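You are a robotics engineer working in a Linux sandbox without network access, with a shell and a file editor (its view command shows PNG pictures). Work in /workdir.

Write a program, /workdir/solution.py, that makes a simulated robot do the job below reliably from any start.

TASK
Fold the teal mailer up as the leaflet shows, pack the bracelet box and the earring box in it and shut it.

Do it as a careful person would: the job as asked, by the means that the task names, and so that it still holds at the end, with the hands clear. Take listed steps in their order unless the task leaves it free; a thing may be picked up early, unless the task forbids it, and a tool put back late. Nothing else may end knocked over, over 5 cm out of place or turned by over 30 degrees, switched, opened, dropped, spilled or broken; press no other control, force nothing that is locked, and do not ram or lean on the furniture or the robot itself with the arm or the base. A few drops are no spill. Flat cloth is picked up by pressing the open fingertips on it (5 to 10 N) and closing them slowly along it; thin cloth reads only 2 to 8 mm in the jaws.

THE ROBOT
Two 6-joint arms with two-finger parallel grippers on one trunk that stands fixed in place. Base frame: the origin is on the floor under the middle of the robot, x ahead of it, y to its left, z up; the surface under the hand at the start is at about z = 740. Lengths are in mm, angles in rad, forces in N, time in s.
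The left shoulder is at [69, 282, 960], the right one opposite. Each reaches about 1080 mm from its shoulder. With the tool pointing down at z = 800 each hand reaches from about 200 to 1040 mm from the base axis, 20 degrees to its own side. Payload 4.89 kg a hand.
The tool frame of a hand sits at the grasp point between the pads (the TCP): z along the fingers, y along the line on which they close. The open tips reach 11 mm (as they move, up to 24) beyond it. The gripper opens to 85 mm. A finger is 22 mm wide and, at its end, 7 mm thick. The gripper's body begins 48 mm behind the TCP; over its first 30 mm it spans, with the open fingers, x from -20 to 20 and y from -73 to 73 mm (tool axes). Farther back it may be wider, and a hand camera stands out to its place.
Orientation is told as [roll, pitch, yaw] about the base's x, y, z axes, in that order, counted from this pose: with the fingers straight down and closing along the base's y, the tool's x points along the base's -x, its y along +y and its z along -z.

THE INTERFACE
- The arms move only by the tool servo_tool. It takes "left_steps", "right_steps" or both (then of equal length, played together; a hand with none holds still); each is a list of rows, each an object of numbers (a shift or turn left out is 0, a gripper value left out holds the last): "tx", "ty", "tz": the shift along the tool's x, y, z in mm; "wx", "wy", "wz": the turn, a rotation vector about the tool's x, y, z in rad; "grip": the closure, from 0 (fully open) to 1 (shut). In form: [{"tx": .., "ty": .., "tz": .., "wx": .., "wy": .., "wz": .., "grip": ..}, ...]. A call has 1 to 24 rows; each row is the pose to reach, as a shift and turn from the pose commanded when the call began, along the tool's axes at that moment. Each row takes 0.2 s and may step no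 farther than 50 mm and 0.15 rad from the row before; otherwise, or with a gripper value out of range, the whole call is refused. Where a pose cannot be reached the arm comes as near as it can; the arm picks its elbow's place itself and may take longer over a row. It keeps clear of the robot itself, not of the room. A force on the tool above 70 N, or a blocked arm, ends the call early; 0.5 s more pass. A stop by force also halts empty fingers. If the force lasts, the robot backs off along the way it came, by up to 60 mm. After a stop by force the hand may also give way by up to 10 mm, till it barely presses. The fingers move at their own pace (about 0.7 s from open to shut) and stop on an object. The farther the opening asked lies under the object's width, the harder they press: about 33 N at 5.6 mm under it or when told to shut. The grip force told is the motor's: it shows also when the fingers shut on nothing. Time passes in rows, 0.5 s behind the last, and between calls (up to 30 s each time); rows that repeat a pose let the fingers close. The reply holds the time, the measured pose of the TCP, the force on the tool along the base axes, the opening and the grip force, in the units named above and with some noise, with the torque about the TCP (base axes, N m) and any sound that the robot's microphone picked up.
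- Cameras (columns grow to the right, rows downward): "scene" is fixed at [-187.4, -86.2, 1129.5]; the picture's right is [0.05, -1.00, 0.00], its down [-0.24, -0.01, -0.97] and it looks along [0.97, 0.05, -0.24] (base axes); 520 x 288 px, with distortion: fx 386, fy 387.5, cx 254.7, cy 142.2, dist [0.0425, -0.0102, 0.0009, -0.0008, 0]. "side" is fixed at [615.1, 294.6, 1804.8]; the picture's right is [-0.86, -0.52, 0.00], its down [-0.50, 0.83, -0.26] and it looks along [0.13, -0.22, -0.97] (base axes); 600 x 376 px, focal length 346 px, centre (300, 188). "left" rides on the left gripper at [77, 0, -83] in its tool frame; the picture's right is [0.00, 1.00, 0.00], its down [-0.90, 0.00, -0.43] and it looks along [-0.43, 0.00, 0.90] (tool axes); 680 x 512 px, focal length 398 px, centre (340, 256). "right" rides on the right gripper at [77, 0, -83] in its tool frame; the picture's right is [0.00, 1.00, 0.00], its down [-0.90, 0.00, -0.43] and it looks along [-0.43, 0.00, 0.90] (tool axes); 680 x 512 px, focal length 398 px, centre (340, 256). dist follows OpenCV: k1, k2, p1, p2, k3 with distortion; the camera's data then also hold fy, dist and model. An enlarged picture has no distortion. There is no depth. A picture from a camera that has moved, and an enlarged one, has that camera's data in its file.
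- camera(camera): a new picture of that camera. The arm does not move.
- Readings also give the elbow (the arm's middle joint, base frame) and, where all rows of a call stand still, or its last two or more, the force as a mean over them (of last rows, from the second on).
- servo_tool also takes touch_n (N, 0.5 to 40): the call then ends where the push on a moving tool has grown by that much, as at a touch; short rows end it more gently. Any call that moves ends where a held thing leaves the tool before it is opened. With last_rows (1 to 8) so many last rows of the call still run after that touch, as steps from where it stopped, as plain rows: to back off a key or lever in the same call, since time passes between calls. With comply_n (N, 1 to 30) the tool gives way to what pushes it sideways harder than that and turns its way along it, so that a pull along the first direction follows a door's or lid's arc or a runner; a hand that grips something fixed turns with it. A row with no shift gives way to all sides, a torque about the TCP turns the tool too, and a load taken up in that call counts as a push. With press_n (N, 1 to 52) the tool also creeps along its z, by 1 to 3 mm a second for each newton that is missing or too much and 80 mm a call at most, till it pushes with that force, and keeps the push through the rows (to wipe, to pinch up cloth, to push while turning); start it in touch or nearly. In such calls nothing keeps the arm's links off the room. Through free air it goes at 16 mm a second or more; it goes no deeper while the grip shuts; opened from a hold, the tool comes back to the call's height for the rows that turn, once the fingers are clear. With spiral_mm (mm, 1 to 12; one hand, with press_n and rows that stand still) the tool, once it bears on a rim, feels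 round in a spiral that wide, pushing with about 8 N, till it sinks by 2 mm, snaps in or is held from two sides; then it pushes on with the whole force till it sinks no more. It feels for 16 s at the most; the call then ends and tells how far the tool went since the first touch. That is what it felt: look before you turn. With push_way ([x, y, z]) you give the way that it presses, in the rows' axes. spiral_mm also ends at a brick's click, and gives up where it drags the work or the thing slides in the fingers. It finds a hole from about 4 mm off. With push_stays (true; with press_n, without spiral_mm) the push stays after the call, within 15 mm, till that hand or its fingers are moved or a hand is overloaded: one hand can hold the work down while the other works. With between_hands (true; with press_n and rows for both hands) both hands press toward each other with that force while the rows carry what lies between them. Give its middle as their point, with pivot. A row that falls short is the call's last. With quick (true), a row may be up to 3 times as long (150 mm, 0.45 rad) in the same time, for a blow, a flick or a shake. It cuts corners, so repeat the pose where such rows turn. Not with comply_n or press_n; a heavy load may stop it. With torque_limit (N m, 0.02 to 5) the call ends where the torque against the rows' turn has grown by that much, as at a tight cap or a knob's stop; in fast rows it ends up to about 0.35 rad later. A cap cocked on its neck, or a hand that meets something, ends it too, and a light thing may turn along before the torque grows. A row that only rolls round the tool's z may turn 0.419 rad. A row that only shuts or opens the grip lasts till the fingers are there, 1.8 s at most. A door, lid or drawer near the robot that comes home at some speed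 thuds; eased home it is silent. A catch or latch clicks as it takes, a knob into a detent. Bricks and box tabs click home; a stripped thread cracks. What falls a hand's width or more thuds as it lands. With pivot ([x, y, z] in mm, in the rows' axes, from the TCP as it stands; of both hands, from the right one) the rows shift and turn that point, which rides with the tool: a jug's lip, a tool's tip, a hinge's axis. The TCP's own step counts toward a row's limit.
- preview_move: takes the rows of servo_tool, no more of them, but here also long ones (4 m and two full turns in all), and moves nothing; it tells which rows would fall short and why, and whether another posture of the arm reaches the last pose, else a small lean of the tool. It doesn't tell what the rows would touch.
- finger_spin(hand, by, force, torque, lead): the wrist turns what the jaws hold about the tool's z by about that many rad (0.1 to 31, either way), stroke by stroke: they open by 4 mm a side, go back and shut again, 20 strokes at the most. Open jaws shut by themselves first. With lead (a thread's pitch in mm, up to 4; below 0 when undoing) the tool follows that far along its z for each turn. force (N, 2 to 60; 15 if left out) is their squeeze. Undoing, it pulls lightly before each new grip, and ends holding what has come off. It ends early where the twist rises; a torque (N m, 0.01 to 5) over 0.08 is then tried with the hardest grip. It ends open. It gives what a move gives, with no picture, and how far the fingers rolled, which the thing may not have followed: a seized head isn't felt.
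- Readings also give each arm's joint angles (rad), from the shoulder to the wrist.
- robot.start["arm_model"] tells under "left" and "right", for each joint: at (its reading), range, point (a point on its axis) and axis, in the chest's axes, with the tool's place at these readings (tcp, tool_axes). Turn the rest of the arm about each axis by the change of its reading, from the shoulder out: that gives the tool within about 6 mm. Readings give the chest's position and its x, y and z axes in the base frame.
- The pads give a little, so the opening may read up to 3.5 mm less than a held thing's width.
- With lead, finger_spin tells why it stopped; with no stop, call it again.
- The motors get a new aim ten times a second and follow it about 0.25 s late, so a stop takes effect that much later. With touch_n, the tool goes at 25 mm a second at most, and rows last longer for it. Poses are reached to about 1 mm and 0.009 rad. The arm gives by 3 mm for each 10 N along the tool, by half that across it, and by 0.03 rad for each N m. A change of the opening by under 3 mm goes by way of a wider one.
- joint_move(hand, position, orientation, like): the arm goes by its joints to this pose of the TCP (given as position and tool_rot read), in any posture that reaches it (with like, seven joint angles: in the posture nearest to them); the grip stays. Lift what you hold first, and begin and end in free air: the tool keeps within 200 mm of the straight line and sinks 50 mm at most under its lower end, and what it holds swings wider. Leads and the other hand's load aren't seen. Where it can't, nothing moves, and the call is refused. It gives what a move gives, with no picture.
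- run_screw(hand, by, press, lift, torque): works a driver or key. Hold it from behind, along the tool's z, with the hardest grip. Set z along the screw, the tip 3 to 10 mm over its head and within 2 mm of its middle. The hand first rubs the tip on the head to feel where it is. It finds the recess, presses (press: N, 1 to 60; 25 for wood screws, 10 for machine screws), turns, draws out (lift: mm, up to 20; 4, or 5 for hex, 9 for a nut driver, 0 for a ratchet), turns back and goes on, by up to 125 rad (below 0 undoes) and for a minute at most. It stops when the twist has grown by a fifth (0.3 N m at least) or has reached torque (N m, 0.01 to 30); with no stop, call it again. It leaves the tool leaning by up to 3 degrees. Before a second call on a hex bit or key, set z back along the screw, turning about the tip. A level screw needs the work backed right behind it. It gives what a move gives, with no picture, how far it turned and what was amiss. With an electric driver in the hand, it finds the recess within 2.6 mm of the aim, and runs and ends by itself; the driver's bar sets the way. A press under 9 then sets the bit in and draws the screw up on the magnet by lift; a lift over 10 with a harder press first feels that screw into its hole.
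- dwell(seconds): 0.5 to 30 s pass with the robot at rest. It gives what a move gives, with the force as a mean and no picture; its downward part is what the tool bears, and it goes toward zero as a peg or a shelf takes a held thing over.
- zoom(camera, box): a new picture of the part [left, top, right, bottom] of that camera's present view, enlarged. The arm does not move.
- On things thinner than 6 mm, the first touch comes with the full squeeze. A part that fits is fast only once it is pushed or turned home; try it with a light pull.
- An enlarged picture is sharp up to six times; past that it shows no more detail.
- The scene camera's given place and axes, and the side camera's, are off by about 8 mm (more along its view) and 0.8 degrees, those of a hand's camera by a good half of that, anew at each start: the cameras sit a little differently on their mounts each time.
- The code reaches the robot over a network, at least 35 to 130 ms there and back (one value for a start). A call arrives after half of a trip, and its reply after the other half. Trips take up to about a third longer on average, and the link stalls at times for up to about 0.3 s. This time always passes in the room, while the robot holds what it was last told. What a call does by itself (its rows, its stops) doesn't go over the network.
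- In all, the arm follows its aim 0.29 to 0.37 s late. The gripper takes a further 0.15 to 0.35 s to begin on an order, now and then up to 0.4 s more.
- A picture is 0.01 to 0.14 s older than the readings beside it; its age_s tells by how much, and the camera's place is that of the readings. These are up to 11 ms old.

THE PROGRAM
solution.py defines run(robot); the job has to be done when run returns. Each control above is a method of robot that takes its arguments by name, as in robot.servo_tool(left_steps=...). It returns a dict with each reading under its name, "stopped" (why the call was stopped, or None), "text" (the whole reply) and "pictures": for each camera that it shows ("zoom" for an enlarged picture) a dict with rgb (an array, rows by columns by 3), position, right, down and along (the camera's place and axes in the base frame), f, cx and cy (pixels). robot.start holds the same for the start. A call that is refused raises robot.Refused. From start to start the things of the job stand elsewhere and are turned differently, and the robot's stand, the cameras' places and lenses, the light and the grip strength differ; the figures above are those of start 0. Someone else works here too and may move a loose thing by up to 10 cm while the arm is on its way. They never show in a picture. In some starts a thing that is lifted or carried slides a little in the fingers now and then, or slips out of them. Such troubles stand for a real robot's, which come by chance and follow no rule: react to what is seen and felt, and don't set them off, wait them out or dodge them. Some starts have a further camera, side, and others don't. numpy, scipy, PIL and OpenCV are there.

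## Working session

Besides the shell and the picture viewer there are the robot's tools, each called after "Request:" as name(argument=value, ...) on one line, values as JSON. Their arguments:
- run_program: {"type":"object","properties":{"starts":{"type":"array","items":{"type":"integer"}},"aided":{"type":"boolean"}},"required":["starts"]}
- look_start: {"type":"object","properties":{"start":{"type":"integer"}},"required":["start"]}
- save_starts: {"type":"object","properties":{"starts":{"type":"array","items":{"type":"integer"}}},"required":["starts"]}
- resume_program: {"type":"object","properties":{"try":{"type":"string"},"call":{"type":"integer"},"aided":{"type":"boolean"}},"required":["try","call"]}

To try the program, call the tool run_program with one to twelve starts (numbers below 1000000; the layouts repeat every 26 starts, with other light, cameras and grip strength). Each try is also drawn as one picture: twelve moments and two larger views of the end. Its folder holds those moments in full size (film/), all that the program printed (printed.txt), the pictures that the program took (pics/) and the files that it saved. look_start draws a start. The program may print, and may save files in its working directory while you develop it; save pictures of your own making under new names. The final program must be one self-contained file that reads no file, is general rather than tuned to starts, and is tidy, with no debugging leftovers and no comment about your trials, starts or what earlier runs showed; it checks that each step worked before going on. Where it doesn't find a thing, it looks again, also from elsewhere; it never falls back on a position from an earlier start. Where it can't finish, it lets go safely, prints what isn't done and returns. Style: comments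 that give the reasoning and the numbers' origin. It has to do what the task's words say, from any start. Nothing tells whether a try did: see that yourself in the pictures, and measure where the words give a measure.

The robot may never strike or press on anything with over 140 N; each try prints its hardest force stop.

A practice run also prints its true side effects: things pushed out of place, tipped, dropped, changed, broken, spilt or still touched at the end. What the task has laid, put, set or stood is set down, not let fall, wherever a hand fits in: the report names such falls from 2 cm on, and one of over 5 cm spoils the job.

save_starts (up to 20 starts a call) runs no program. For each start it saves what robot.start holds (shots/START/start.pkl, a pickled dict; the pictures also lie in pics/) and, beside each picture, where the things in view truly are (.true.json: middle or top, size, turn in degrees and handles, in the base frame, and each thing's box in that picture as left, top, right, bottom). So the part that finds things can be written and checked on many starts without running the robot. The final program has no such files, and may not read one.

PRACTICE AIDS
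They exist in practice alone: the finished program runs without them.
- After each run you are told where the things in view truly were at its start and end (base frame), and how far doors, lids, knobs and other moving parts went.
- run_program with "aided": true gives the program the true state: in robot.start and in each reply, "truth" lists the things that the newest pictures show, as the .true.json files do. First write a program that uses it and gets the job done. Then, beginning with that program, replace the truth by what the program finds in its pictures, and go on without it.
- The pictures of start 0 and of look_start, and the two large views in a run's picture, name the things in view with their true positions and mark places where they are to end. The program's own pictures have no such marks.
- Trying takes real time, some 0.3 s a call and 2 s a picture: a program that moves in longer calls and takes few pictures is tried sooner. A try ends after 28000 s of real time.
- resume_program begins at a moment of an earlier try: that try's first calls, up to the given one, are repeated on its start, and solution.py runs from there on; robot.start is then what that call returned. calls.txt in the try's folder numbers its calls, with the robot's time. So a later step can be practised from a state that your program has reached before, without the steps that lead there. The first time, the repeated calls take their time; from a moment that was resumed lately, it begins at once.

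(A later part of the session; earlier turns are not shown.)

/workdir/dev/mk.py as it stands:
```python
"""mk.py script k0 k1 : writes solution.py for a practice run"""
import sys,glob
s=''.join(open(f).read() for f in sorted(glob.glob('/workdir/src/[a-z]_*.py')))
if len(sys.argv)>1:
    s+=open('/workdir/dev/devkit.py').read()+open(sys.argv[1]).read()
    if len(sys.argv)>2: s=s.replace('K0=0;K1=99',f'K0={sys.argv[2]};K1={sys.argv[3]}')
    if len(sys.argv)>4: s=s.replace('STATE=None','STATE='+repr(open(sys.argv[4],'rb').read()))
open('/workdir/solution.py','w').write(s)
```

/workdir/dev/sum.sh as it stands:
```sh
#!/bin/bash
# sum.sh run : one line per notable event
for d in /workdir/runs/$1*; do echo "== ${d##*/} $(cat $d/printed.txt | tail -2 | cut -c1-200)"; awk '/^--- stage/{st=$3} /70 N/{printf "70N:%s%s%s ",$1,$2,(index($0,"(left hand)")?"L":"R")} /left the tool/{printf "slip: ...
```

Request:
run_program(starts=[78,79,81,86,91,96], aided=true)

```text
start 78: the program ran to its end; ended at 449 s after 231 calls; force stops 0; side effects: none; picture: runs/035_start78/film.png
truly, at the start (base frame, mm): teal mailer middle [694.0, -24.0, 741.0], turned -176.0 degrees; bracelet box middle [854.0, 300.0, 753.0], turned 111.0 degrees; teal mailer inside top [695.0, -28.0, 743.0], turned -176.0 degrees; earring box middle [894.0, 198.0, 753.0], turned 21.0 degrees; teal mailer right back ear middle [579.0, -124.0, 741.0], turned to 0.0 degrees (shut 90.0, open 0.0); teal mailer right lid wing middle [597.0, -216.0, 741.0], turned to 0.0 degrees (shut 90.0, open 0.0); teal mailer right wall top middle [530.0, -35.0, 741.0], turned to 0.0 degrees (shut 90.0, open 0.0); teal mailer right inner wall middle [496.0, -37.0, 741.0], turned to 0.0 degrees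 (shut 90.0, open 0.0); teal mailer right outer wall middle [565.0, -33.0, 741.0], turned to 0.0 degrees (shut 90.0, open 0.0); teal mailer lid middle [707.0, -208.0, 741.0], turned to 0.0 degrees (shut 90.0, open 0.0); teal mailer back wall middle [701.0, -117.0, 741.0], turned to -0.0 degrees (shut 90.0, open 0.0); teal mailer tuck flap middle [713.0, -296.0, 741.0], turned to -0.0 degrees (shut 90.0, open 0.0); teal mailer right front ear middle [566.0, 59.0, 741.0], turned to -0.0 degrees (shut 90.0, open 0.0); wooden order tray middle [869.0, 263.0, 744.0], turned 21.0 degrees; teal mailer left lid wing middle [817.0, -201.0, 741.0], turned to 0.0 degrees (shut 90.0, open 0.0); teal mailer front wall middle [688.0, 69.0, 741.0], turned to 0.0 degrees (shut 90.0, open 0.0)
truly, at the end (base frame, mm): teal mailer middle [594.0, -49.0, 741.0], turned -102.0 degrees; bracelet box middle [627.0, -51.0, 752.0], turned 78.0 degrees; teal mailer inside top [597.0, -50.0, 743.0], turned -102.0 degrees; earring box middle [577.0, -32.0, 752.0], turned 78.0 degrees; teal mailer right wall top middle [574.0, -142.0, 804.0], turned to 92.7 degrees (shut 90.0, open 0.0); teal mailer left wall top middle [613.0, 44.0, 804.0], turned to 91.7 degrees (shut 90.0, open 0.0); teal mailer right front ear middle [539.0, -135.0, 773.0], turned to 89.5 degrees (shut 90.0, open 0.0); teal mailer left front ear middle [579.0, 52.0, 773.0], turned to 89.5 degrees (shut 90.0, open 0.0); teal mailer right lid wing middle [581.0, -132.0, 779.0], turned to 98.4 degrees (shut 90.0, open 0.0); teal mailer right outer wall middle [573.0, -145.0, 773.0], turned to 89.5 degrees (shut 90.0, open 0.0); teal mailer left outer wall middle [614.0, 47.0, 773.0], turned to 89.5 degrees (shut 90.0, open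 0.0); teal mailer right inner wall middle [574.0, -138.0, 773.0], turned to 86.6 degrees (shut 90.0, open 0.0); teal mailer left lid wing middle [616.0, 32.0, 779.0], turned to 98.2 degrees (shut 90.0, open 0.0); teal mailer left inner wall middle [613.0, 40.0, 773.0], turned to 87.6 degrees (shut 90.0, open 0.0); teal mailer right back ear middle [609.0, -149.0, 773.0], turned to 89.5 degrees (shut 90.0, open 0.0); teal mailer left back ear middle [649.0, 37.0, 773.0], turned to 89.5 degrees (shut 90.0, open 0.0)
truly, parts that move: teal mailer right back ear turns from 90 (shut) to 0 (open) degrees: 0 at the start, -34.1 to 159.7 on the way, 89.5 at the end; teal mailer right lid wing turns from 90 (shut) to 0 (open) degrees: 0 at the start, 0 to 172 on the way, 98.4 at the end; teal mailer right wall top turns from 90 (shut) to 0 (open) degrees: 0 at the start, -0.1 to 97.5 on the way, 92.7 at the end; teal mailer right inner wall turns from 90 (shut) to 0 (open) degrees: 0 at the start, -0.1 to 109.3 on the way, 86.6 at the end; teal mailer right outer wall turns from 90 (shut) to 0 (open) degrees: 0 at the start, -0.1 to 90.4 on the way, 89.5 at the end; teal mailer lid turns from 90 (shut) to 0 (open) degrees: 0 at the start, -39.6 to 95.9 on the way, 95.9 at the end; teal mailer back wall turns from 90 (shut) to 0 (open) degrees: -0 at the start, -0.1 to 149.9 on the way, 86 at the end; teal mailer tuck flap turns from 90 (shut) to 0 (open) degrees: -0 at the start, -49.5 to 105.7 on the way, 83.1 at the end

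start 79: the program ran to its end; ended at 520 s after 259 calls; force stops 0; side effects: none; picture: runs/035_start79/film.png
truly, at the start (base frame, mm): teal mailer middle [660.0, -69.0, 741.0], turned -102.0 degrees; bracelet box middle [1012.0, 97.0, 753.0], turned -54.0 degrees; teal mailer inside top [664.0, -70.0, 743.0], turned -102.0 degrees; earring box middle [947.0, 186.0, 753.0], turned -144.0 degrees; teal mailer right front ear middle [544.0, -169.0, 741.0], turned to -0.0 degrees (shut 90.0, open 0.0); teal mailer right outer wall middle [633.0, -196.0, 741.0], turned to 0.0 degrees (shut 90.0, open 0.0); teal mailer right wall top middle [625.0, -230.0, 741.0], turned to 0.0 degrees (shut 90.0, open 0.0); teal mailer right inner wall middle [618.0, -263.0, 741.0], turned to 0.0 degrees (shut 90.0, open 0.0); teal mailer front wall middle [569.0, -49.0, 741.0], turned to 0.0 degrees (shut 90.0, open 0.0); teal mailer left inner wall middle [702.0, 126.0, 741.0], turned to 0.0 degrees (shut 90.0, open 0.0); teal mailer left wall top middle [694.0, 92.0, 741.0], turned to 0.0 degrees (shut 90.0, open 0.0); teal mailer left outer wall middle [687.0, 58.0, 741.0], turned to 0.0 degrees (shut 90.0, open 0.0); teal mailer right back ear middle [724.0, -208.0, 741.0], turned to 0.0 degrees (shut 90.0, open 0.0); teal mailer left front ear middle [596.0, 70.0, 741.0], turned to -0.0 degrees (shut 90.0, open 0.0); teal mailer back wall middle [751.0, -88.0, 741.0], turned to -0.0 degrees (shut 90.0, open 0.0); teal mailer left back ear middle [775.0, 32.0, 741.0], turned to 0.0 degrees (shut 90.0, open 0.0)
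truly, at the end (base frame, mm): teal mailer middle [606.0, -110.0, 741.0], turned -91.0 degrees; bracelet box middle [641.0, -105.0, 752.0], turned -91.0 degrees; teal mailer inside top [610.0, -110.0, 743.0], turned -91.0 degrees; earring box middle [585.0, -96.0, 752.0], turned -91.0 degrees; teal mailer left wall top middle [608.0, -15.0, 805.0], turned to 89.9 degrees (shut 90.0, open 0.0); teal mailer right wall top middle [604.0, -205.0, 804.0], turned to 92.3 degrees (shut 90.0, open 0.0); teal mailer left front ear middle [572.0, -14.0, 773.0], turned to 89.5 degrees (shut 90.0, open 0.0); teal mailer right front ear middle [568.0, -204.0, 773.0], turned to 89.5 degrees (shut 90.0, open 0.0); teal mailer left outer wall middle [608.0, -12.0, 773.0], turned to 89.5 degrees (shut 90.0, open 0.0); teal mailer right lid wing middle [609.0, -194.0, 779.0], turned to 98.6 degrees (shut 90.0, open 0.0); teal mailer right outer wall middle [603.0, -209.0, 773.0], turned to 89.5 degrees (shut 90.0, open 0.0); teal mailer left lid wing middle [613.0, -27.0, 779.0], turned to 98.5 degrees (shut 90.0, open 0.0); teal mailer left inner wall middle [608.0, -19.0, 774.0], turned to 89.4 degrees (shut 90.0, open 0.0); teal mailer right inner wall middle [604.0, -201.0, 773.0], turned to 87.0 degrees (shut 90.0, open 0.0); teal mailer left back ear middle [644.0, -16.0, 773.0], turned to 89.5 degrees (shut 90.0, open 0.0); teal mailer right back ear middle [639.0, -206.0, 773.0], turned to 89.5 degrees (shut 90.0, open 0.0)
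truly, parts that move: teal mailer right front ear turns from 90 (shut) to 0 (open) degrees: -0 at the start, -38.7 to 157.8 on the way, 89.5 at the end; teal mailer right outer wall turns from 90 (shut) to 0 (open) degrees: 0 at the start, -0.1 to 90.4 on the way, 89.5 at the end; teal mailer right wall top turns from 90 (shut) to 0 (open) degrees: 0 at the start, 0 to 96.3 on the way, 92.3 at the end; teal mailer right inner wall turns from 90 (shut) to 0 (open) degrees: 0 at the start, 0 to 109.2 on the way, 87 at the end; teal mailer front wall turns from 90 (shut) to 0 (open) degrees: 0 at the start, 0 to 149.6 on the way, 86.9 at the end; teal mailer left inner wall turns from 90 (shut) to 0 (open) degrees: 0 at the start, 0 to 108.6 on the way, 89.4 at the end; teal mailer left wall top turns from 90 (shut) to 0 (open) degrees: 0 at the start, -0.3 to 97.6 on the way, 89.9 at the end; teal mailer left outer wall turns from 90 (shut) to 0 (open) degrees: 0 at the start, -0.4 to 90.4 on the way, 89.5 at the end

start 81: the program ran to its end; ended at 455 s after 231 calls; force stops 0; side effects: none; picture: runs/035_start81/film.png
truly, at the start (base frame, mm): teal mailer middle [489.0, 274.0, 741.0], turned -107.0 degrees; bracelet box middle [528.0, 715.0, 753.0], turned 108.0 degrees; teal mailer inside top [493.0, 273.0, 743.0], turned -107.0 degrees; earring box middle [562.0, 611.0, 753.0], turned 18.0 degrees; teal mailer right inner wall middle [431.0, 83.0, 741.0], turned to 0.0 degrees (shut 90.0, open 0.0); teal mailer right wall top middle [441.0, 116.0, 741.0], turned to 0.0 degrees (shut 90.0, open 0.0); teal mailer right outer wall middle [451.0, 150.0, 741.0], turned to 0.0 degrees (shut 90.0, open 0.0); teal mailer right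 back ear middle [541.0, 130.0, 741.0], turned to 0.0 degrees (shut 90.0, open 0.0); teal mailer left front ear middle [437.0, 418.0, 741.0], turned to -0.0 degrees (shut 90.0, open 0.0); teal mailer right lid wing middle [634.0, 114.0, 741.0], turned to 0.0 degrees (shut 90.0, open 0.0); teal mailer right front ear middle [366.0, 184.0, 741.0], turned to -0.0 degrees (shut 90.0, open 0.0); teal mailer left inner wall middle [547.0, 464.0, 741.0], turned to 0.0 degrees (shut 90.0, open 0.0); teal mailer left wall top middle [537.0, 432.0, 741.0], turned to 0.0 degrees (shut 90.0, open 0.0); teal mailer left outer wall middle [527.0, 398.0, 741.0], turned to 0.0 degrees (shut 90.0, open 0.0); teal mailer back wall middle [578.0, 247.0, 741.0], turned to -0.0 degrees (shut 90.0, open 0.0); teal mailer front wall middle [400.0, 301.0, 741.0], turned to 0.0 degrees (shut 90.0, open 0.0)
truly, at the end (base frame, mm): teal mailer middle [466.0, 189.0, 741.0], turned -97.0 degrees; bracelet box middle [500.0, 188.0, 752.0], turned 84.0 degrees; teal mailer inside top [470.0, 189.0, 743.0], turned -97.0 degrees; earring box middle [446.0, 204.0, 752.0], turned 83.0 degrees; teal mailer right wall top middle [453.0, 95.0, 804.0], turned to 91.3 degrees (shut 90.0, open 0.0); teal mailer left wall top middle [478.0, 284.0, 804.0], turned to 93.1 degrees (shut 90.0, open 0.0); teal mailer right front ear middle [418.0, 100.0, 773.0], turned to 89.5 degrees (shut 90.0, open 0.0); teal mailer left front ear middle [442.0, 288.0, 773.0], turned to 89.5 degrees (shut 90.0, open 0.0); teal mailer right lid wing middle [459.0, 106.0, 779.0], turned to 98.3 degrees (shut 90.0, open 0.0); teal mailer right outer wall middle [453.0, 92.0, 773.0], turned to 89.5 degrees (shut 90.0, open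 0.0); teal mailer left lid wing middle [480.0, 272.0, 779.0], turned to 98.5 degrees (shut 90.0, open 0.0); teal mailer left outer wall middle [478.0, 287.0, 773.0], turned to 89.6 degrees (shut 90.0, open 0.0); teal mailer right inner wall middle [454.0, 99.0, 773.0], turned to 88.1 degrees (shut 90.0, open 0.0); teal mailer left inner wall middle [477.0, 280.0, 773.0], turned to 86.2 degrees (shut 90.0, open 0.0); teal mailer right back ear middle [488.0, 91.0, 773.0], turned to 89.5 degrees (shut 90.0, open 0.0); teal mailer left back ear middle [513.0, 279.0, 773.0], turned to 89.5 degrees (shut 90.0, open 0.0)
truly, parts that move: teal mailer right inner wall turns from 90 (shut) to 0 (open) degrees: 0 at the start, 0 to 108.9 on the way, 88.1 at the end; teal mailer right wall top turns from 90 (shut) to 0 (open) degrees: 0 at the start, 0 to 97.3 on the way, 91.3 at the end; teal mailer right outer wall turns from 90 (shut) to 0 (open) degrees: 0 at the start, -0.1 to 90.4 on the way, 89.5 at the end; teal mailer right back ear turns from 90 (shut) to 0 (open) degrees: 0 at the start, -35.5 to 157.9 on the way, 89.5 at the end; teal mailer left front ear turns from 90 (shut) to 0 (open) degrees: -0 at the start, -43.6 to 160 on the way, 89.5 at the end; teal mailer right lid wing turns from 90 (shut) to 0 (open) degrees: 0 at the start, 0 to 172 on the way, 98.3 at the end; teal mailer right front ear turns from 90 (shut) to 0 (open) degrees: -0 at the start, -43.6 to 161 on the way, 89.5 at the end; teal mailer left inner wall turns from 90 (shut) to 0 (open) degrees: 0 at the start, 0 to 109 on the way, 86.2 at the end

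start 86: the program ran to its end; ended at 509 s after 256 calls; force stops 1, the hardest at 70 N; side effects: none; picture: runs/035_start86/film.png
truly, at the start (base frame, mm): teal mailer middle [684.0, -49.0, 741.0], turned -156.0 degrees; bracelet box middle [906.0, 156.0, 753.0], turned -111.0 degrees; teal mailer inside top [686.0, -53.0, 743.0], turned -156.0 degrees; earring box middle [945.0, 259.0, 753.0], turned 159.0 degrees; teal mailer right wall top middle [534.0, -118.0, 741.0], turned to 0.0 degrees (shut 90.0, open 0.0); teal mailer right inner wall middle [503.0, -132.0, 741.0], turned to 0.0 degrees (shut 90.0, open 0.0); teal mailer right outer wall middle [566.0, -103.0, 741.0], turned to 0.0 degrees (shut 90.0, open 0.0); teal mailer right back ear middle [611.0, -184.0, 741.0], turned to 0.0 degrees (shut 90.0, open 0.0); teal mailer right front ear middle [535.0, -17.0, 741.0], turned to -0.0 degrees (shut 90.0, open 0.0); teal mailer right lid wing middle [661.0, -264.0, 741.0], turned to 0.0 degrees (shut 90.0, open 0.0); teal mailer back wall middle [723.0, -134.0, 741.0], turned to -0.0 degrees (shut 90.0, open 0.0); teal mailer front wall middle [646.0, 35.0, 741.0], turned to 0.0 degrees (shut 90.0, open 0.0); teal mailer lid middle [761.0, -217.0, 741.0], turned to -0.0 degrees (shut 90.0, open 0.0); teal mailer left front ear middle [758.0, 85.0, 741.0], turned to -0.0 degrees (shut 90.0, open 0.0); teal mailer left back ear middle [834.0, -82.0, 741.0], turned to 0.0 degrees (shut 90.0, open 0.0); teal mailer left outer wall middle [803.0, 4.0, 741.0], turned to 0.0 degrees (shut 90.0, open 0.0)
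truly, at the end (base frame, mm): teal mailer middle [593.0, -105.0, 741.0], turned -95.0 degrees; bracelet box middle [625.0, -102.0, 752.0], turned -95.0 degrees; teal mailer inside top [597.0, -106.0, 743.0], turned -95.0 degrees; earring box middle [573.0, -90.0, 752.0], turned -96.0 degrees; teal mailer right wall top middle [584.0, -200.0, 804.0], turned to 92.6 degrees (shut 90.0, open 0.0); teal mailer left wall top middle [601.0, -11.0, 804.0], turned to 92.7 degrees (shut 90.0, open 0.0); teal mailer right front ear middle [548.0, -197.0, 774.0], turned to 89.5 degrees (shut 90.0, open 0.0); teal mailer left front ear middle [565.0, -7.0, 774.0], turned to 89.5 degrees (shut 90.0, open 0.0); teal mailer right lid wing middle [590.0, -189.0, 779.0], turned to 98.5 degrees (shut 90.0, open 0.0); teal mailer right outer wall middle [584.0, -204.0, 773.0], turned to 89.5 degrees (shut 90.0, open 0.0); teal mailer right inner wall middle [585.0, -197.0, 773.0], turned to 86.7 degrees (shut 90.0, open 0.0); teal mailer left lid wing middle [605.0, -23.0, 779.0], turned to 98.6 degrees (shut 90.0, open 0.0); teal mailer left outer wall middle [602.0, -7.0, 773.0], turned to 89.5 degrees (shut 90.0, open 0.0); teal mailer left inner wall middle [601.0, -14.0, 773.0], turned to 86.7 degrees (shut 90.0, open 0.0); teal mailer right back ear middle [620.0, -203.0, 773.0], turned to 89.5 degrees (shut 90.0, open 0.0); teal mailer lid middle [598.0, -106.0, 802.0], turned to 95.3 degrees (shut 90.0, open 0.0)
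truly, parts that move: teal mailer right wall top turns from 90 (shut) to 0 (open) degrees: 0 at the start, -0.1 to 97.5 on the way, 92.6 at the end; teal mailer right inner wall turns from 90 (shut) to 0 (open) degrees: 0 at the start, -0.1 to 108.2 on the way, 86.7 at the end; teal mailer right outer wall turns from 90 (shut) to 0 (open) degrees: 0 at the start, -0.1 to 90.4 on the way, 89.5 at the end; teal mailer right back ear turns from 90 (shut) to 0 (open) degrees: 0 at the start, -61.9 to 158.2 on the way, 89.5 at the end; teal mailer right front ear turns from 90 (shut) to 0 (open) degrees: -0 at the start, -32.9 to 161.3 on the way, 89.5 at the end; teal mailer right lid wing turns from 90 (shut) to 0 (open) degrees: 0 at the start, 0 to 172 on the way, 98.5 at the end; teal mailer back wall turns from 90 (shut) to 0 (open) degrees: -0 at the start, -0.1 to 157.6 on the way, 87 at the end; teal mailer front wall turns from 90 (shut) to 0 (open) degrees: 0 at the start, 0 to 148.2 on the way, 85 at the end

start 91: the program ran to its end; ended at 535 s after 250 calls; force stops 0; side effects: none; picture: runs/035_start91/film.png
truly, at the start (base frame, mm): teal mailer middle [647.0, -250.0, 741.0], turned 134.0 degrees; bracelet box middle [968.0, 28.0, 753.0], turned 5.0 degrees; teal mailer inside top [644.0, -253.0, 743.0], turned 134.0 degrees; earring box middle [859.0, 19.0, 753.0], turned -85.0 degrees; teal mailer right inner wall middle [509.0, -106.0, 741.0], turned to 0.0 degrees (shut 90.0, open 0.0); teal mailer right front ear middle [628.0, -98.0, 741.0], turned to -0.0 degrees (shut 90.0, open 0.0); teal mailer back wall middle [579.0, -314.0, 741.0], turned to -0.0 degrees (shut 90.0, open 0.0); teal mailer right back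 ear middle [496.0, -225.0, 741.0], turned to 0.0 degrees (shut 90.0, open 0.0); teal mailer lid middle [513.0, -378.0, 741.0], turned to 0.0 degrees (shut 90.0, open 0.0); teal mailer right lid wing middle [436.0, -299.0, 741.0], turned to 0.0 degrees (shut 90.0, open 0.0); teal mailer right wall top middle [532.0, -131.0, 741.0], turned to 0.0 degrees (shut 90.0, open 0.0); teal mailer right outer wall middle [557.0, -156.0, 741.0], turned to 0.0 degrees (shut 90.0, open 0.0); teal mailer tuck flap middle [450.0, -438.0, 741.0], turned to -0.0 degrees (shut 90.0, open 0.0); teal mailer left lid wing middle [589.0, -458.0, 741.0], turned to 0.0 degrees (shut 90.0, open 0.0); teal mailer left back ear middle [665.0, -402.0, 741.0], turned to 0.0 degrees (shut 90.0, open 0.0); teal mailer left outer wall middle [737.0, -344.0, 741.0], turned to 0.0 degrees (shut 90.0, open 0.0)
truly, at the end (base frame, mm): teal mailer middle [544.0, -273.0, 741.0], turned -91.0 degrees; bracelet box middle [577.0, -269.0, 752.0], turned 89.0 degrees; teal mailer inside top [548.0, -274.0, 743.0], turned -91.0 degrees; earring box middle [524.0, -260.0, 752.0], turned -2.0 degrees; teal mailer right wall top middle [542.0, -369.0, 804.0], turned to 93.4 degrees (shut 90.0, open 0.0); teal mailer left wall top middle [546.0, -178.0, 804.0], turned to 92.9 degrees (shut 90.0, open 0.0); teal mailer right front ear middle [505.0, -368.0, 774.0], turned to 89.5 degrees (shut 90.0, open 0.0); teal mailer left front ear middle [509.0, -178.0, 774.0], turned to 89.5 degrees (shut 90.0, open 0.0); teal mailer right lid wing middle [545.0, -357.0, 779.0], turned to 98.7 degrees (shut 90.0, open 0.0); teal mailer right outer wall middle [542.0, -372.0, 773.0], turned to 89.6 degrees (shut 90.0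, open 0.0); teal mailer left lid wing middle [548.0, -190.0, 779.0], turned to 98.6 degrees (shut 90.0, open 0.0); teal mailer right inner wall middle [542.0, -365.0, 773.0], turned to 85.9 degrees (shut 90.0, open 0.0); teal mailer left outer wall middle [546.0, -175.0, 773.0], turned to 89.6 degrees (shut 90.0, open 0.0); teal mailer left inner wall middle [545.0, -182.0, 773.0], turned to 86.4 degrees (shut 90.0, open 0.0); teal mailer right back ear middle [577.0, -369.0, 772.0], turned to 89.5 degrees (shut 90.0, open 0.0); teal mailer left back ear middle [580.0, -179.0, 772.0], turned to 89.5 degrees (shut 90.0, open 0.0)
truly, parts that move: teal mailer right inner wall turns from 90 (shut) to 0 (open) degrees: 0 at the start, 0 to 106 on the way, 85.9 at the end; teal mailer right front ear turns from 90 (shut) to 0 (open) degrees: -0 at the start, -36.5 to 158.8 on the way, 89.5 at the end; teal mailer back wall turns from 90 (shut) to 0 (open) degrees: -0 at the start, -0.1 to 153.1 on the way, 88 at the end; teal mailer right back ear turns from 90 (shut) to 0 (open) degrees: 0 at the start, -45.8 to 156.5 on the way, 89.5 at the end; teal mailer lid turns from 90 (shut) to 0 (open) degrees: 0 at the start, -40 to 93.5 on the way, 93.4 at the end; teal mailer right lid wing turns from 90 (shut) to 0 (open) degrees: 0 at the start, 0 to 172 on the way, 98.7 at the end; teal mailer right wall top turns from 90 (shut) to 0 (open) degrees: 0 at the start, 0 to 97.9 on the way, 93.4 at the end; teal mailer right outer wall turns from 90 (shut) to 0 (open) degrees: 0 at the start, -0.1 to 90.4 on the way, 89.6 at the end

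start 96: the program ran to its end; ended at 523 s after 265 calls; force stops 0; side effects: none; picture: runs/035_start96/film.png
truly, at the start (base frame, mm): teal mailer middle [669.0, -78.0, 741.0], turned 180.0 degrees; bracelet box middle [984.0, 89.0, 753.0], turned -67.0 degrees; teal mailer inside top [669.0, -82.0, 743.0], turned 180.0 degrees; earring box middle [940.0, 190.0, 753.0], turned -157.0 degrees; teal mailer right lid wing middle [558.0, -263.0, 741.0], turned to 0.0 degrees (shut 90.0, open 0.0); teal mailer right back ear middle [546.0, -169.0, 741.0], turned to 0.0 degrees (shut 90.0, open 0.0); teal mailer lid middle [668.0, -263.0, 741.0], turned to 0.0 degrees (shut 90.0, open 0.0); teal mailer back wall middle [669.0, -171.0, 741.0], turned to -0.0 degrees (shut 90.0, open 0.0); teal mailer right outer wall middle [539.0, -78.0, 741.0], turned to 0.0 degrees (shut 90.0, open 0.0); teal mailer right wall top middle [504.0, -78.0, 741.0], turned to 0.0 degrees (shut 90.0, open 0.0); teal mailer right inner wall middle [470.0, -77.0, 741.0], turned to 0.0 degrees (shut 90.0, open 0.0); teal mailer tuck flap middle [668.0, -351.0, 741.0], turned to -0.0 degrees (shut 90.0, open 0.0); teal mailer left lid wing middle [779.0, -264.0, 741.0], turned to 0.0 degrees (shut 90.0, open 0.0); teal mailer right front ear middle [547.0, 14.0, 741.0], turned to -0.0 degrees (shut 90.0, open 0.0); teal mailer left back ear middle [791.0, -171.0, 741.0], turned to 0.0 degrees (shut 90.0, open 0.0); teal mailer front wall middle [669.0, 14.0, 741.0], turned to 0.0 degrees (shut 90.0, open 0.0)
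truly, at the end (base frame, mm): teal mailer middle [585.0, -55.0, 741.0], turned -99.0 degrees; bracelet box middle [617.0, -55.0, 752.0], turned -99.0 degrees; teal mailer inside top [589.0, -55.0, 743.0], turned -99.0 degrees; earring box middle [566.0, -38.0, 752.0], turned -10.0 degrees; teal mailer left wall top middle [600.0, 39.0, 804.0], turned to 90.6 degrees (shut 90.0, open 0.0); teal mailer right wall top middle [569.0, -149.0, 804.0], turned to 92.1 degrees (shut 90.0, open 0.0); teal mailer right front ear middle [533.0, -142.0, 774.0], turned to 89.5 degrees (shut 90.0, open 0.0); teal mailer left front ear middle [564.0, 45.0, 774.0], turned to 89.5 degrees (shut 90.0, open 0.0); teal mailer left outer wall middle [601.0, 43.0, 773.0], turned to 89.5 degrees (shut 90.0, open 0.0); teal mailer right outer wall middle [569.0, -152.0, 773.0], turned to 89.5 degrees (shut 90.0, open 0.0); teal mailer right lid wing middle [577.0, -138.0, 779.0], turned to 98.3 degrees (shut 90.0, open 0.0); teal mailer left lid wing middle [605.0, 27.0, 779.0], turned to 98.3 degrees (shut 90.0, open 0.0); teal mailer left inner wall middle [599.0, 36.0, 773.0], turned to 88.8 degrees (shut 90.0, open 0.0); teal mailer right inner wall middle [570.0, -145.0, 773.0], turned to 87.3 degrees (shut 90.0, open 0.0); teal mailer left back ear middle [636.0, 33.0, 774.0], turned to 89.5 degrees (shut 90.0, open 0.0); teal mailer right back ear middle [605.0, -154.0, 774.0], turned to 89.5 degrees (shut 90.0, open 0.0)
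truly, parts that move: teal mailer right lid wing turns from 90 (shut) to 0 (open) degrees: 0 at the start, 0 to 171.9 on the way, 98.3 at the end; teal mailer right back ear turns from 90 (shut) to 0 (open) degrees: 0 at the start, -67.1 to 157.6 on the way, 89.5 at the end; teal mailer lid turns from 90 (shut) to 0 (open) degrees: 0 at the start, -38.4 to 96.7 on the way, 96.7 at the end; teal mailer back wall turns from 90 (shut) to 0 (open) degrees: -0 at the start, -0.1 to 159.2 on the way, 85.2 at the end; teal mailer right outer wall turns from 90 (shut) to 0 (open) degrees: 0 at the start, -0.1 to 90.4 on the way, 89.5 at the end; teal mailer right wall top turns from 90 (shut) to 0 (open) degrees: 0 at the start, -0.2 to 97.6 on the way, 92.1 at the end; teal mailer right inner wall turns from 90 (shut) to 0 (open) degrees: 0 at the start, 0 to 109 on the way, 87.3 at the end; teal mailer tuck flap turns from 90 (shut) to 0 (open) degrees: -0 at the start, -52.2 to 100.9 on the way, 82.2 at the end
```

```bash
cd /workdir && dev/sum.sh 035; python dev/mk.py; cat src/a_geometry.py src/b_motion.py
```

```text
== 035_start78 

== 035_start79 
s10:look0.83/6.3 
== 035_start81 
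s11:look0.91/6.9 
== 035_start86 
70N:[157]roll_overL 
== 035_start91 

== 035_start96 
s7:none s9:look0.70/3.2 
"""Folds the teal mailer, packs the bracelet box and the earring box in it, and shuts it.

1. Both hand cameras map the desk, and are calibrated on the flat blank's outline.
2. The blank is slid and turned to where both arms reach all of its flaps.
3. One hand pins the card while the other folds it, in the leaflet's order.
4. The left hand fetches the two boxes from the tray while the right one holds the mailer.
5. The lid's wings and tuck flap are bent in, and the lid is pressed home.

Each step is checked by sight, touch or sound, and repeated if it did not work. The mailer is
measured anew before every fold and each box just before it is gripped, as things may be moved.
"""
import re

import cv2
import numpy as np
from scipy import ndimage
from scipy.optimize import least_squares
from scipy.spatial.transform import Rotation

# ----------------------------------------------------------------------------
# Poses. Lengths are in mm and angles in degrees; a pose is a 4 x 4 matrix.
# ----------------------------------------------------------------------------
X, Y, Z = np.eye(3)
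HANDS = ('left', 'right')
SIDE = {'left': -1, 'right': 1}             # sign of the mailer's x on that hand's side
OTHER = {'left': 'right', 'right': 'left'}


class Failed(Exception):
    """A step did not work; the text says which."""


def unit(v):
    v = np.asarray(v, float)
    return v / np.linalg.norm(v, axis=-1, keepdims=True)


def sin(degrees):
    return np.sin(np.radians(degrees))


def cos(degrees):
    return np.cos(np.radians(degrees))


def wrap(degrees, period=360):
    return (degrees + period / 2) % period - period / 2


def turn(axis, degrees):
    x, y, z = unit(axis)
    K = np.array([[0, -z, y], [z, 0, -x], [-y, x, 0]])
    return np.eye(3) + sin(degrees) * K + (1 - cos(degrees)) * K @ K


def pose(R=np.eye(3), p=(0, 0, 0)):
    T = np.eye(4)
    T[:3, :3], T[:3, 3] = R, p
    return T


def inverse(T):
    return pose(T[:3, :3].T, -T[:3, :3].T @ T[:3, 3])


def apply(T, points):
    return np.asarray(points, float) @ T[:3, :3].T + T[:3, 3]


def shifted(T, by):
    return pose(T[:3, :3], T[:3, 3] + by)


def swing(point, axis, degrees):
    """The motion that turns about the line through a point."""
    R = turn(axis, degrees)
    return pose(R, point - R @ point)


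def flat_pose(x, y, yaw, z=0.0):
    return pose(turn(Z, yaw), (x, y, z))


def bearing_of(v):
    return np.degrees(np.arctan2(v[1], v[0]))


def yaw_of(T):
    return bearing_of(T[:, 0])


def rotvec(R):
    return Rotation.from_matrix(R).as_rotvec()


def blend(A, B, part):
    """The pose that part of the way from A to B."""
    R = Rotation.from_rotvec(part * rotvec(A[:3, :3].T @ B[:3, :3])).as_matrix()
    return pose(A[:3, :3] @ R, A[:3, 3] + part * (B[:3, 3] - A[:3, 3]))


def steps(start, end, longest):
    """Even steps from start (left out) to end."""
    count = max(1, int(np.ceil(abs(end - start) / longest)))
    return np.linspace(start, end, count + 1)[1:]


# ----------------------------------------------------------------------------
# The mailer. Its frame lies on the desk under the middle of its floor, with x
# to the right, y toward the lid and z up. The outlines are the die-cut's,
# measured on the flat blank. Creases lie in the middle of the 3 mm card; each
# is at 0 when flat and at 90 in the shut box.
# ----------------------------------------------------------------------------
CARD = 3.0
MID = CARD / 2
HALF_X, HALF_Y = 98.2, 61.5                 # creases round the floor
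EAR_X, TOP_X, INNER_X, EDGE_X = 94.8, 161.2, 168.1, 228.0
FRONT_Y, LID_Y, TUCK_Y, END_Y = -124.0, 124.5, 244.1, 300.0
WING_X = 87.0
RIM = TOP_X - HALF_X + CARD                 # height of the finished side walls


def both_sides(right_half):
    return right_half + [(-x, y) for x, y in right_half[::-1]]


def die_cut():
    """name: (parent, point on the crease, axis that folds it inward, outline)."""
    panels = {
        'floor': (None, (0, 0), X, both_sides([(HALF_X, -HALF_Y), (HALF_X, HALF_Y)])),
        'front wall': ('floor', (0, -HALF_Y), -X, both_sides([(EAR_X, FRONT_Y), (EAR_X, -HALF_Y)])),
        'back wall': ('floor', (0, HALF_Y), X, both_sides([(EAR_X, HALF_Y), (EAR_X, LID_Y)])),
        'lid': ('back wall', (0, LID_Y), X, both_sides([(WING_X, LID_Y), (WING_X, TUCK_Y)])),
        'tuck flap': ('lid', (0, TUCK_Y), X, both_sides(
            [(82, TUCK_Y), (82, 280), (79.3, 290), (72, 297.3), (62, END_Y)])),
    }
    ear = [(EAR_X, 65.2), (148, 65.2), (151.9, 69), (151.9, 105.6), (127.5, 120), (EAR_X, 122.5)]
    wing = [(WING_X, 127.2), (96.6, 129.3), (105.2, 133.8), (113.4, 140), (122, 149.6),
            (130.9, 162), (140.3, 177.8), (140.3, 218.7), (WING_X, 237.2)]
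    for side, s in SIDE.items():
        for name, parent, outline in (
                ('front ear', 'front wall', [(x, -y) for x, y in ear[::-1]]),
                ('back ear', 'back wall', ear),
                ('lid wing', 'lid', wing),
                ('outer wall', 'floor',
                 [(HALF_X, -62.2), (TOP_X, -62.2), (TOP_X, 62.2), (HALF_X, 62.2)]),
                ('wall top', side + ' outer wall',
                 [(TOP_X, -58.7), (INNER_X, -58.7), (INNER_X, 58.7), (TOP_X, 58.7)]),
                ('inner wall', side + ' wall top',
                 [(INNER_X, -58.7), (EDGE_X, -55.7), (EDGE_X, 55.7), (INNER_X, 58.7)])):
            panels[f'{side} {name}'] = (parent, (s * outline[0][0], 0), -s * Y,
                                        [(s * x, y) for x, y in outline[::s]])
    return {name: (parent, np.r_[point, MID], axis, np.array([(x, y, MID) for x, y in outline]))
            for name, (parent, point, axis, outline) in panels.items()}


PANELS = die_cut()
BLANK = [outline for *_, outline in PANELS.values()]


def fold(angles):
    """For each panel, the motion from its place in the flat blank to its folded place."""
    placed = {None: np.eye(4)}
    for name, (parent, point, axis, _) in PANELS.items():
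        angle = angles.get(name, 0)
        placed[name] = placed[parent] @ swing(point, axis, angle) if angle else placed[parent]
    return placed


# ----------------------------------------------------------------------------
# The arms: a turning base, two links and three wrist joints. They keep the
# posture they start in (elbow up), so the joints follow in closed form.
# ----------------------------------------------------------------------------
class Arm:
    # Fingers, gripper, flange, camera, three wrist joints and the forearm, as pictures show them.
    RADII = np.array([25, 45, 42, 32, 55, 55, 58, 45, 45, 50, 60])
    ON_HAND = (-15 * Z, -80 * Z, -160 * Z, 80 * X - 96 * Z)

    def __init__(self, model, chest):
        points, axes = np.array(model['point']) + chest, np.array(model['axis'])
        across = axes[1]

        def in_plane(v):
            return np.linalg.norm(v - across * (v @ across))

        self.base = points[0]
        self.upper, self.fore = in_plane(points[3] - points[1]), in_plane(points[4] - points[3])
        self.knuckle = abs((points[6] - points[5]) @ axes[5])
        self.aside = (points[6] - points[0]) @ across
        self.tool = abs((np.array(model['tcp']) + chest - points[5]) @ axes[6])
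        self.ranges = np.degrees(model['range'])

    def solve(self, T):
        """The posture for a stack of tool poses: a dict of arrays."""
        along = T[..., :3, 2]
        wrist = T[..., :3, 3] - self.tool * along
        d = wrist - self.base
        far = np.maximum(np.hypot(d[..., 0], d[..., 1]), abs(self.aside) + 1)
        heading = np.arctan2(d[..., 1], d[..., 0]) - np.arcsin(self.aside / far)
        out = np.stack([np.cos(heading), np.sin(heading), 0 * heading], -1)
        across = np.cross(Z, out)
        link = np.cross(along, across)
        upright = np.linalg.norm(link, axis=-1)        # 0 where two wrist axes fall in line
        link /= np.maximum(upright, 1e-6)[..., None]
        end = d - self.knuckle * link
        u, v = (end * out).sum(-1), end[..., 2]
        span = np.hypot(u, v)
        rise = np.arctan2(v, u) + np.arccos(np.clip(
            (span ** 2 + self.upper ** 2 - self.fore ** 2) / (2 * span * self.upper), -1, 1))
        camera_side = -T[..., :3, 0]
        roll = np.arctan2((np.cross(link, camera_side) * along).sum(-1), (link * camera_side).sum(-1))
        return {'slack': self.upper + self.fore - span, 'span': span, 'far': far, 'upright': upright,
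                'roll': np.degrees(roll), 'wrist': wrist, 'link': link, 'across': across,
                'elbow': self.base + self.upper * (np.cos(rise)[..., None] * out
                                                   + np.sin(rise)[..., None] * Z)}

    def balls(self, T):
        """Centres of balls that enclose the hand, the wrist and the forearm."""
        q = self.solve(T)
        knuckle = q['wrist'] - self.knuckle * q['link']
        joint = knuckle - self.aside * q['across']
        hand = [T[..., :3, :3] @ p + T[..., :3, 3] for p in self.ON_HAND]
        return np.stack(hand + [q['wrist'], knuckle]
                        + [joint + (q['elbow'] - joint) * k / 4 for k in range(5)], -2)

    def margin(self, T):
        """How far tool poses are from what the arm cannot do; a degree counts as 2 mm."""
        q = self.solve(T)
        return np.min([q['slack'], q['span'] - 160, 2 * (self.ranges[-1, 1] - np.abs(q['roll'])),
                       200 * (q['upright'] - 0.3)], 0)

    def give(self, T):
        """How far the fingertips yield to a force, as a matrix in mm/N. The data sheet
        gives the tool's part; the joints' parts (rad per kN m) come from pressing on a desk."""
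        q, along = self.solve(T), T[:3, 2]
        joints = ((0.36, Z, self.base), (0.33, q['across'], self.base), (0.1, q['across'], q['elbow']),
                  (1.4, q['across'], q['wrist'] - self.knuckle * q['link']),
                  (0.2, q['link'], q['wrist']))
        give = 0.24 * np.eye(3) + 0.08 * np.outer(along, along)
        for soft, axis, point in joints:
            lever = np.cross(axis, apply(T, 24 * Z) - point) / 1000
            give += soft * np.outer(lever, lever)
        return give


# ----------------------------------------------------------------------------
# Moving the hands. A "spot" tells where a hand is in seven numbers: the point
# between its fingertips, how far its wrist leans toward +x and toward +y, the
# bearing of its camera, and its opening. Paths run straight in these numbers,
# so a wrist never rolls the wrong way round.
# ----------------------------------------------------------------------------
DESK = 740.0
PAD_WIDE, PAD_THICK, FULL_OPEN = 22.0, 7.5, 85.0
FAST, EASY, SLOW = 45, 20, 9                # mm a row, which lasts 0.2 s
ROW_TURN, CALL_ROWS = 0.14, 24              # just inside servo_tool's limits


def finger_length(opening):
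    """The tips swing out from 11 to 24 mm past the TCP on links 57.5 mm long."""
    return np.sqrt(57.5 ** 2 - (opening / 2 - 5.6) ** 2) - 33.1


def spot(tip, lean=(0, 0), camera=-90, opening=0):
    return np.r_[tip, lean, camera, opening].astype(float)


def moved(s, by=(0, 0, 0), opening=None):
    return np.r_[s[:3] + by, s[3:6], s[6] if opening is None else opening]


def at_height(s, z):
    return moved(s, (0, 0, z - s[2]))


def tool_axes(lean, camera):
    leaning = Rotation.from_rotvec(np.radians([-lean[1], lean[0], 0])).as_matrix()
    return leaning @ turn(Z, camera) @ np.diag([1.0, -1.0, -1.0])


def tool_pose(s):
    R = tool_axes(s[3:5], s[5])
    return pose(R, s[:3] - R[:, 2] * finger_length(s[6]))


def carried(frame, s):
    """A spot given in a level frame, told in that frame's parent."""
    return np.r_[apply(frame, s[:3]), frame[:2, :2] @ s[3:5], s[5] + yaw_of(frame), s[6]]


def touching(point, normal, lean=(0, 0), camera=-90):
    """The spot where the shut fingertips rest on a surface with this normal."""
    R = tool_axes(lean, camera)
    gap = PAD_WIDE / 2 * abs(R[:, 0] @ normal) + PAD_THICK * abs(R[:, 1] @ normal)
    return spot(point + gap * np.asarray(normal), lean, camera)


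class Hands:
    """Plays paths of spots, and keeps track of the pose that the robot was last told."""

    def __init__(self, robot):
        self.robot, self.reading = robot, robot.start
        chest = np.array(robot.start['chest position'])
        self.arms = {h: Arm(robot.start['arm_model'][h], chest) for h in HANDS}
        self.told = {h: self.measured(h) for h in HANDS}
        self.opening = {h: min(FULL_OPEN, self.width(h)) for h in HANDS}
        self.guessed = set()
        self.heard = ''

    def measured(self, hand):
        R = Rotation.from_euler('xyz', self.reading[hand + '_tool_rot']).as_matrix()
        return pose(R @ np.diag([-1.0, 1.0, -1.0]), self.reading[hand + '_position'])

    def force(self, hand):
        return np.array(self.reading.get(hand + '_mean force', self.reading[hand + '_ft_force']))

    def width(self, hand):
        return self.reading[hand + '_grip_width']

    def tip(self, hand, frame):
        """Where the fingertips really are."""
        return apply(inverse(frame) @ self.measured(hand), Z * finger_length(self.width(hand)))

    def spot(self, hand, frame=np.eye(4)):
        """The spot that the hand was last sent to."""
        T, opening = self.told[hand], self.opening[hand]
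        up = -T[:3, 2]
        lean = np.degrees(up[:2] / np.sinc(np.arccos(min(1.0, up[2])) / np.pi))
        side = tool_axes(lean, 0).T @ T[:3, 0]
        tip = apply(T, Z * finger_length(opening))
        return carried(inverse(frame), spot(tip, lean, -bearing_of(side), opening))

    def unwound(self, hand, s):
        """The same spot, with the camera's bearing counted so that no path crosses the wrist's
        end stop. That lies where the camera points away from the arm's base."""
        across = self.arms[hand].solve(tool_pose(s))['across']
        middle = np.degrees(np.arctan2(-across[0], across[1])) - 180
        return np.r_[s[:5], middle + wrap(s[5] - middle), s[6]]

    def rows(self, hand, goal, pace):
        """The fewest (pose, opening) that lead on to a spot."""
        start, goal, count = self.unwound(hand, self.spot(hand)), self.unwound(hand, goal), 1
        while True:
            spots = np.linspace(start, goal, count + 1)
            poses = np.array([tool_pose(s) for s in spots])
            turns = rotvec(poses[:-1, :3, :3].transpose(0, 2, 1) @ poses[1:, :3, :3])
            over = max(np.linalg.norm(np.diff(poses[:, :3, 3], axis=0), axis=1).max() / pace,
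                       np.linalg.norm(turns, axis=1).max() / ROW_TURN,
                       np.radians(abs(goal[5] - start[5])) / count / ROW_TURN)
            if over <= 1:
                return list(zip(poses[1:], spots[1:, 6]))
            count = int(count * over) + 1

    def plan(self, frame, hand, path, pace):
        """The rows for a whole path."""
        before, rows = (self.told[hand], self.opening[hand]), []
        for item in path:
            s, own_pace = item if isinstance(item, tuple) else (item, pace)
            if np.ndim(s):
                rows += self.rows(hand, carried(frame, s), own_pace)
            else:
                rows.append((self.told[hand], s))
            self.told[hand], self.opening[hand] = rows[-1]
        self.told[hand], self.opening[hand] = before
        return rows

    def go(self, frame, paths, pace=FAST, rest=0, carrying=False, ease=0):
        """Plays a list of spots for one hand or both; True if what is carried was lost.

        A spot may come as (spot, pace); a bare number is an opening that the hand waits for.
        rest adds rows that stand still at the end. A hand that gets a jolt goes on higher by ease.
        """
        rows = {hand: self.plan(frame, hand, path, pace) for hand, path in paths.items()}
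        done, stops = 0, []
        while done < (count := max(map(len, rows.values())) + rest):
            part, before = range(done, min(count, done + CALL_ROWS)), dict(self.told)
            stopped = self.call({h: [r[min(k, len(r) - 1)] for k in part] for h, r in rows.items()})
            done = part.stop
            if not stopped:
                continue
            slipped = 'left the tool' in stopped
            if slipped and carrying:
                return True
            stops.append(np.ravel([self.measured(h)[:3, 3] for h in HANDS]))
            blocked = not slipped and (np.linalg.norm(stops - stops[-1], axis=1) < 6).sum() > 2
            if blocked or len(stops) > 10:
                raise Failed(f'a move was {stopped}')
            # A jolt ends a call, and so does card that slides between the fingers. That
            # resets the aims of both hands, so both go slowly back to their paths.
            row = re.search(r'row (\d+)', stopped)
            reached = part.start + max(0, int(row[1]) - 1) if row else done
            for h in HANDS:
                r = rows.get(h, [(before[h], self.opening[h])])
                higher = ease / len(stops) ** 2 * (f'{h} hand' in stopped) * Z
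                rows[h] = [(shifted(T, higher), opening) for T, opening in r[min(reached, len(r) - 1):]]
            way = max(np.linalg.norm((rows[h][0][0] - self.told[h])[:3, 3]) for h in HANDS)
            for h in HANDS:
                rows[h][:0] = [(blend(self.told[h], rows[h][0][0], k), self.opening[h])
                               for k in steps(0, 1, 6 / max(way, 18))]
            done = 0
        return False

    def call(self, rows, **arguments):
        """One call of servo_tool; the result is why it was stopped, or None."""
        for hand, part in rows.items():
            arguments[hand + '_steps'] = []
            for k, (T, opening) in enumerate(part):
                D = inverse(self.told[hand]) @ T
                row = dict(zip(('tx', 'ty', 'tz', 'wx', 'wy', 'wz'),
                               map(float, np.r_[D[:3, 3], rotvec(D[:3, :3])])))
                # A change under 3 mm would go by way of a wider opening, so they are saved up.
                change = abs(opening - self.opening[hand])
                ahead = max([abs(o - opening) for _, o in part[k:k + 4]])
                if change > 0.1 and ahead < 0.1 or min(change, ahead) > 6:
                    row['grip'] = float(np.clip(1 - opening / FULL_OPEN, 0, 1))
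                    self.opening[hand] = opening
                arguments[hand + '_steps'].append(row)
        self.reading = self.robot.servo_tool(**arguments)
        text, stopped = self.reading['text'], self.reading['stopped']
        self.heard += text
        short = 'short by' in text or 'out of reach' in text
        for hand, part in rows.items():
            self.told[hand] = part[-1][0]
            if stopped and any('grip' in row for row in arguments[hand + '_steps']):
                self.opening[hand] = np.clip(self.width(hand), 0, FULL_OPEN)
        self.guessed.update(HANDS if stopped else rows if short else ())
        for hand in list(self.guessed):
            # The robot has changed its aim by itself: it lies where the hand would be unloaded.
            T, F = self.measured(hand), self.force(hand)
            if np.linalg.norm(F) < 2:
                self.guessed.remove(hand)
                self.told[hand] = T
            elif stopped or short:
                self.told[hand] = shifted(T, -self.arms[hand].give(T) @ F)
        missed = max(np.linalg.norm((self.told[h] - part[-1][0])[:3, 3]) for h, part in rows.items())
        if short and missed > 6:
            raise Failed('a hand could not get to where it was needed')
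        return stopped

    def rise(self, height):
        low = {h: [at_height(self.spot(h), height)] for h in HANDS if self.spot(h)[2] < height - 1}
        if low:
            self.go(np.eye(4), low)

    def feel_down(self, hand, lowest=0, force=3):
        """Lowers a hand toward a height over the desk; True if it touched something before."""
        rows = self.rows(hand, at_height(self.spot(hand), DESK + lowest), EASY)
        return bool(self.call({hand: rows}, touch_n=force))

    def let_go(self):
        """Sets down a box that is still held, and takes both hands off the work."""
        for hand in HANDS:
            if self.width(hand) > max(20, self.opening[hand] + 3):
                self.feel_down(hand)
            here = self.spot(hand)
            opened = moved(here, opening=min(FULL_OPEN, self.width(hand) + 10))
            unloaded = at_height(opened, self.tip(hand, np.eye(4))[2] + 2)
            self.go(np.eye(4), {hand: [unloaded, unloaded, moved(unloaded, 100 * Z)]}, EASY)

    def loaded(self, frame, hand, s, push):
        """The spot to aim for, so that fingertips which are stopped at s push with a force."""
        R = frame[:3, :3]
        return moved(s, R.T @ self.arms[hand].give(tool_pose(carried(frame, s))) @ R @ push)

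    def apart(self, poses):
        """The gap between the two arms, for a stack of tool poses of each."""
        left, right = (self.arms[hand].balls(poses[hand]) for hand in HANDS)
        gaps = np.linalg.norm(left[..., None, :] - right[..., None, :, :], axis=-1)
        return (gaps - Arm.RADII - Arm.RADII[:, None]).min((-1, -2))
```

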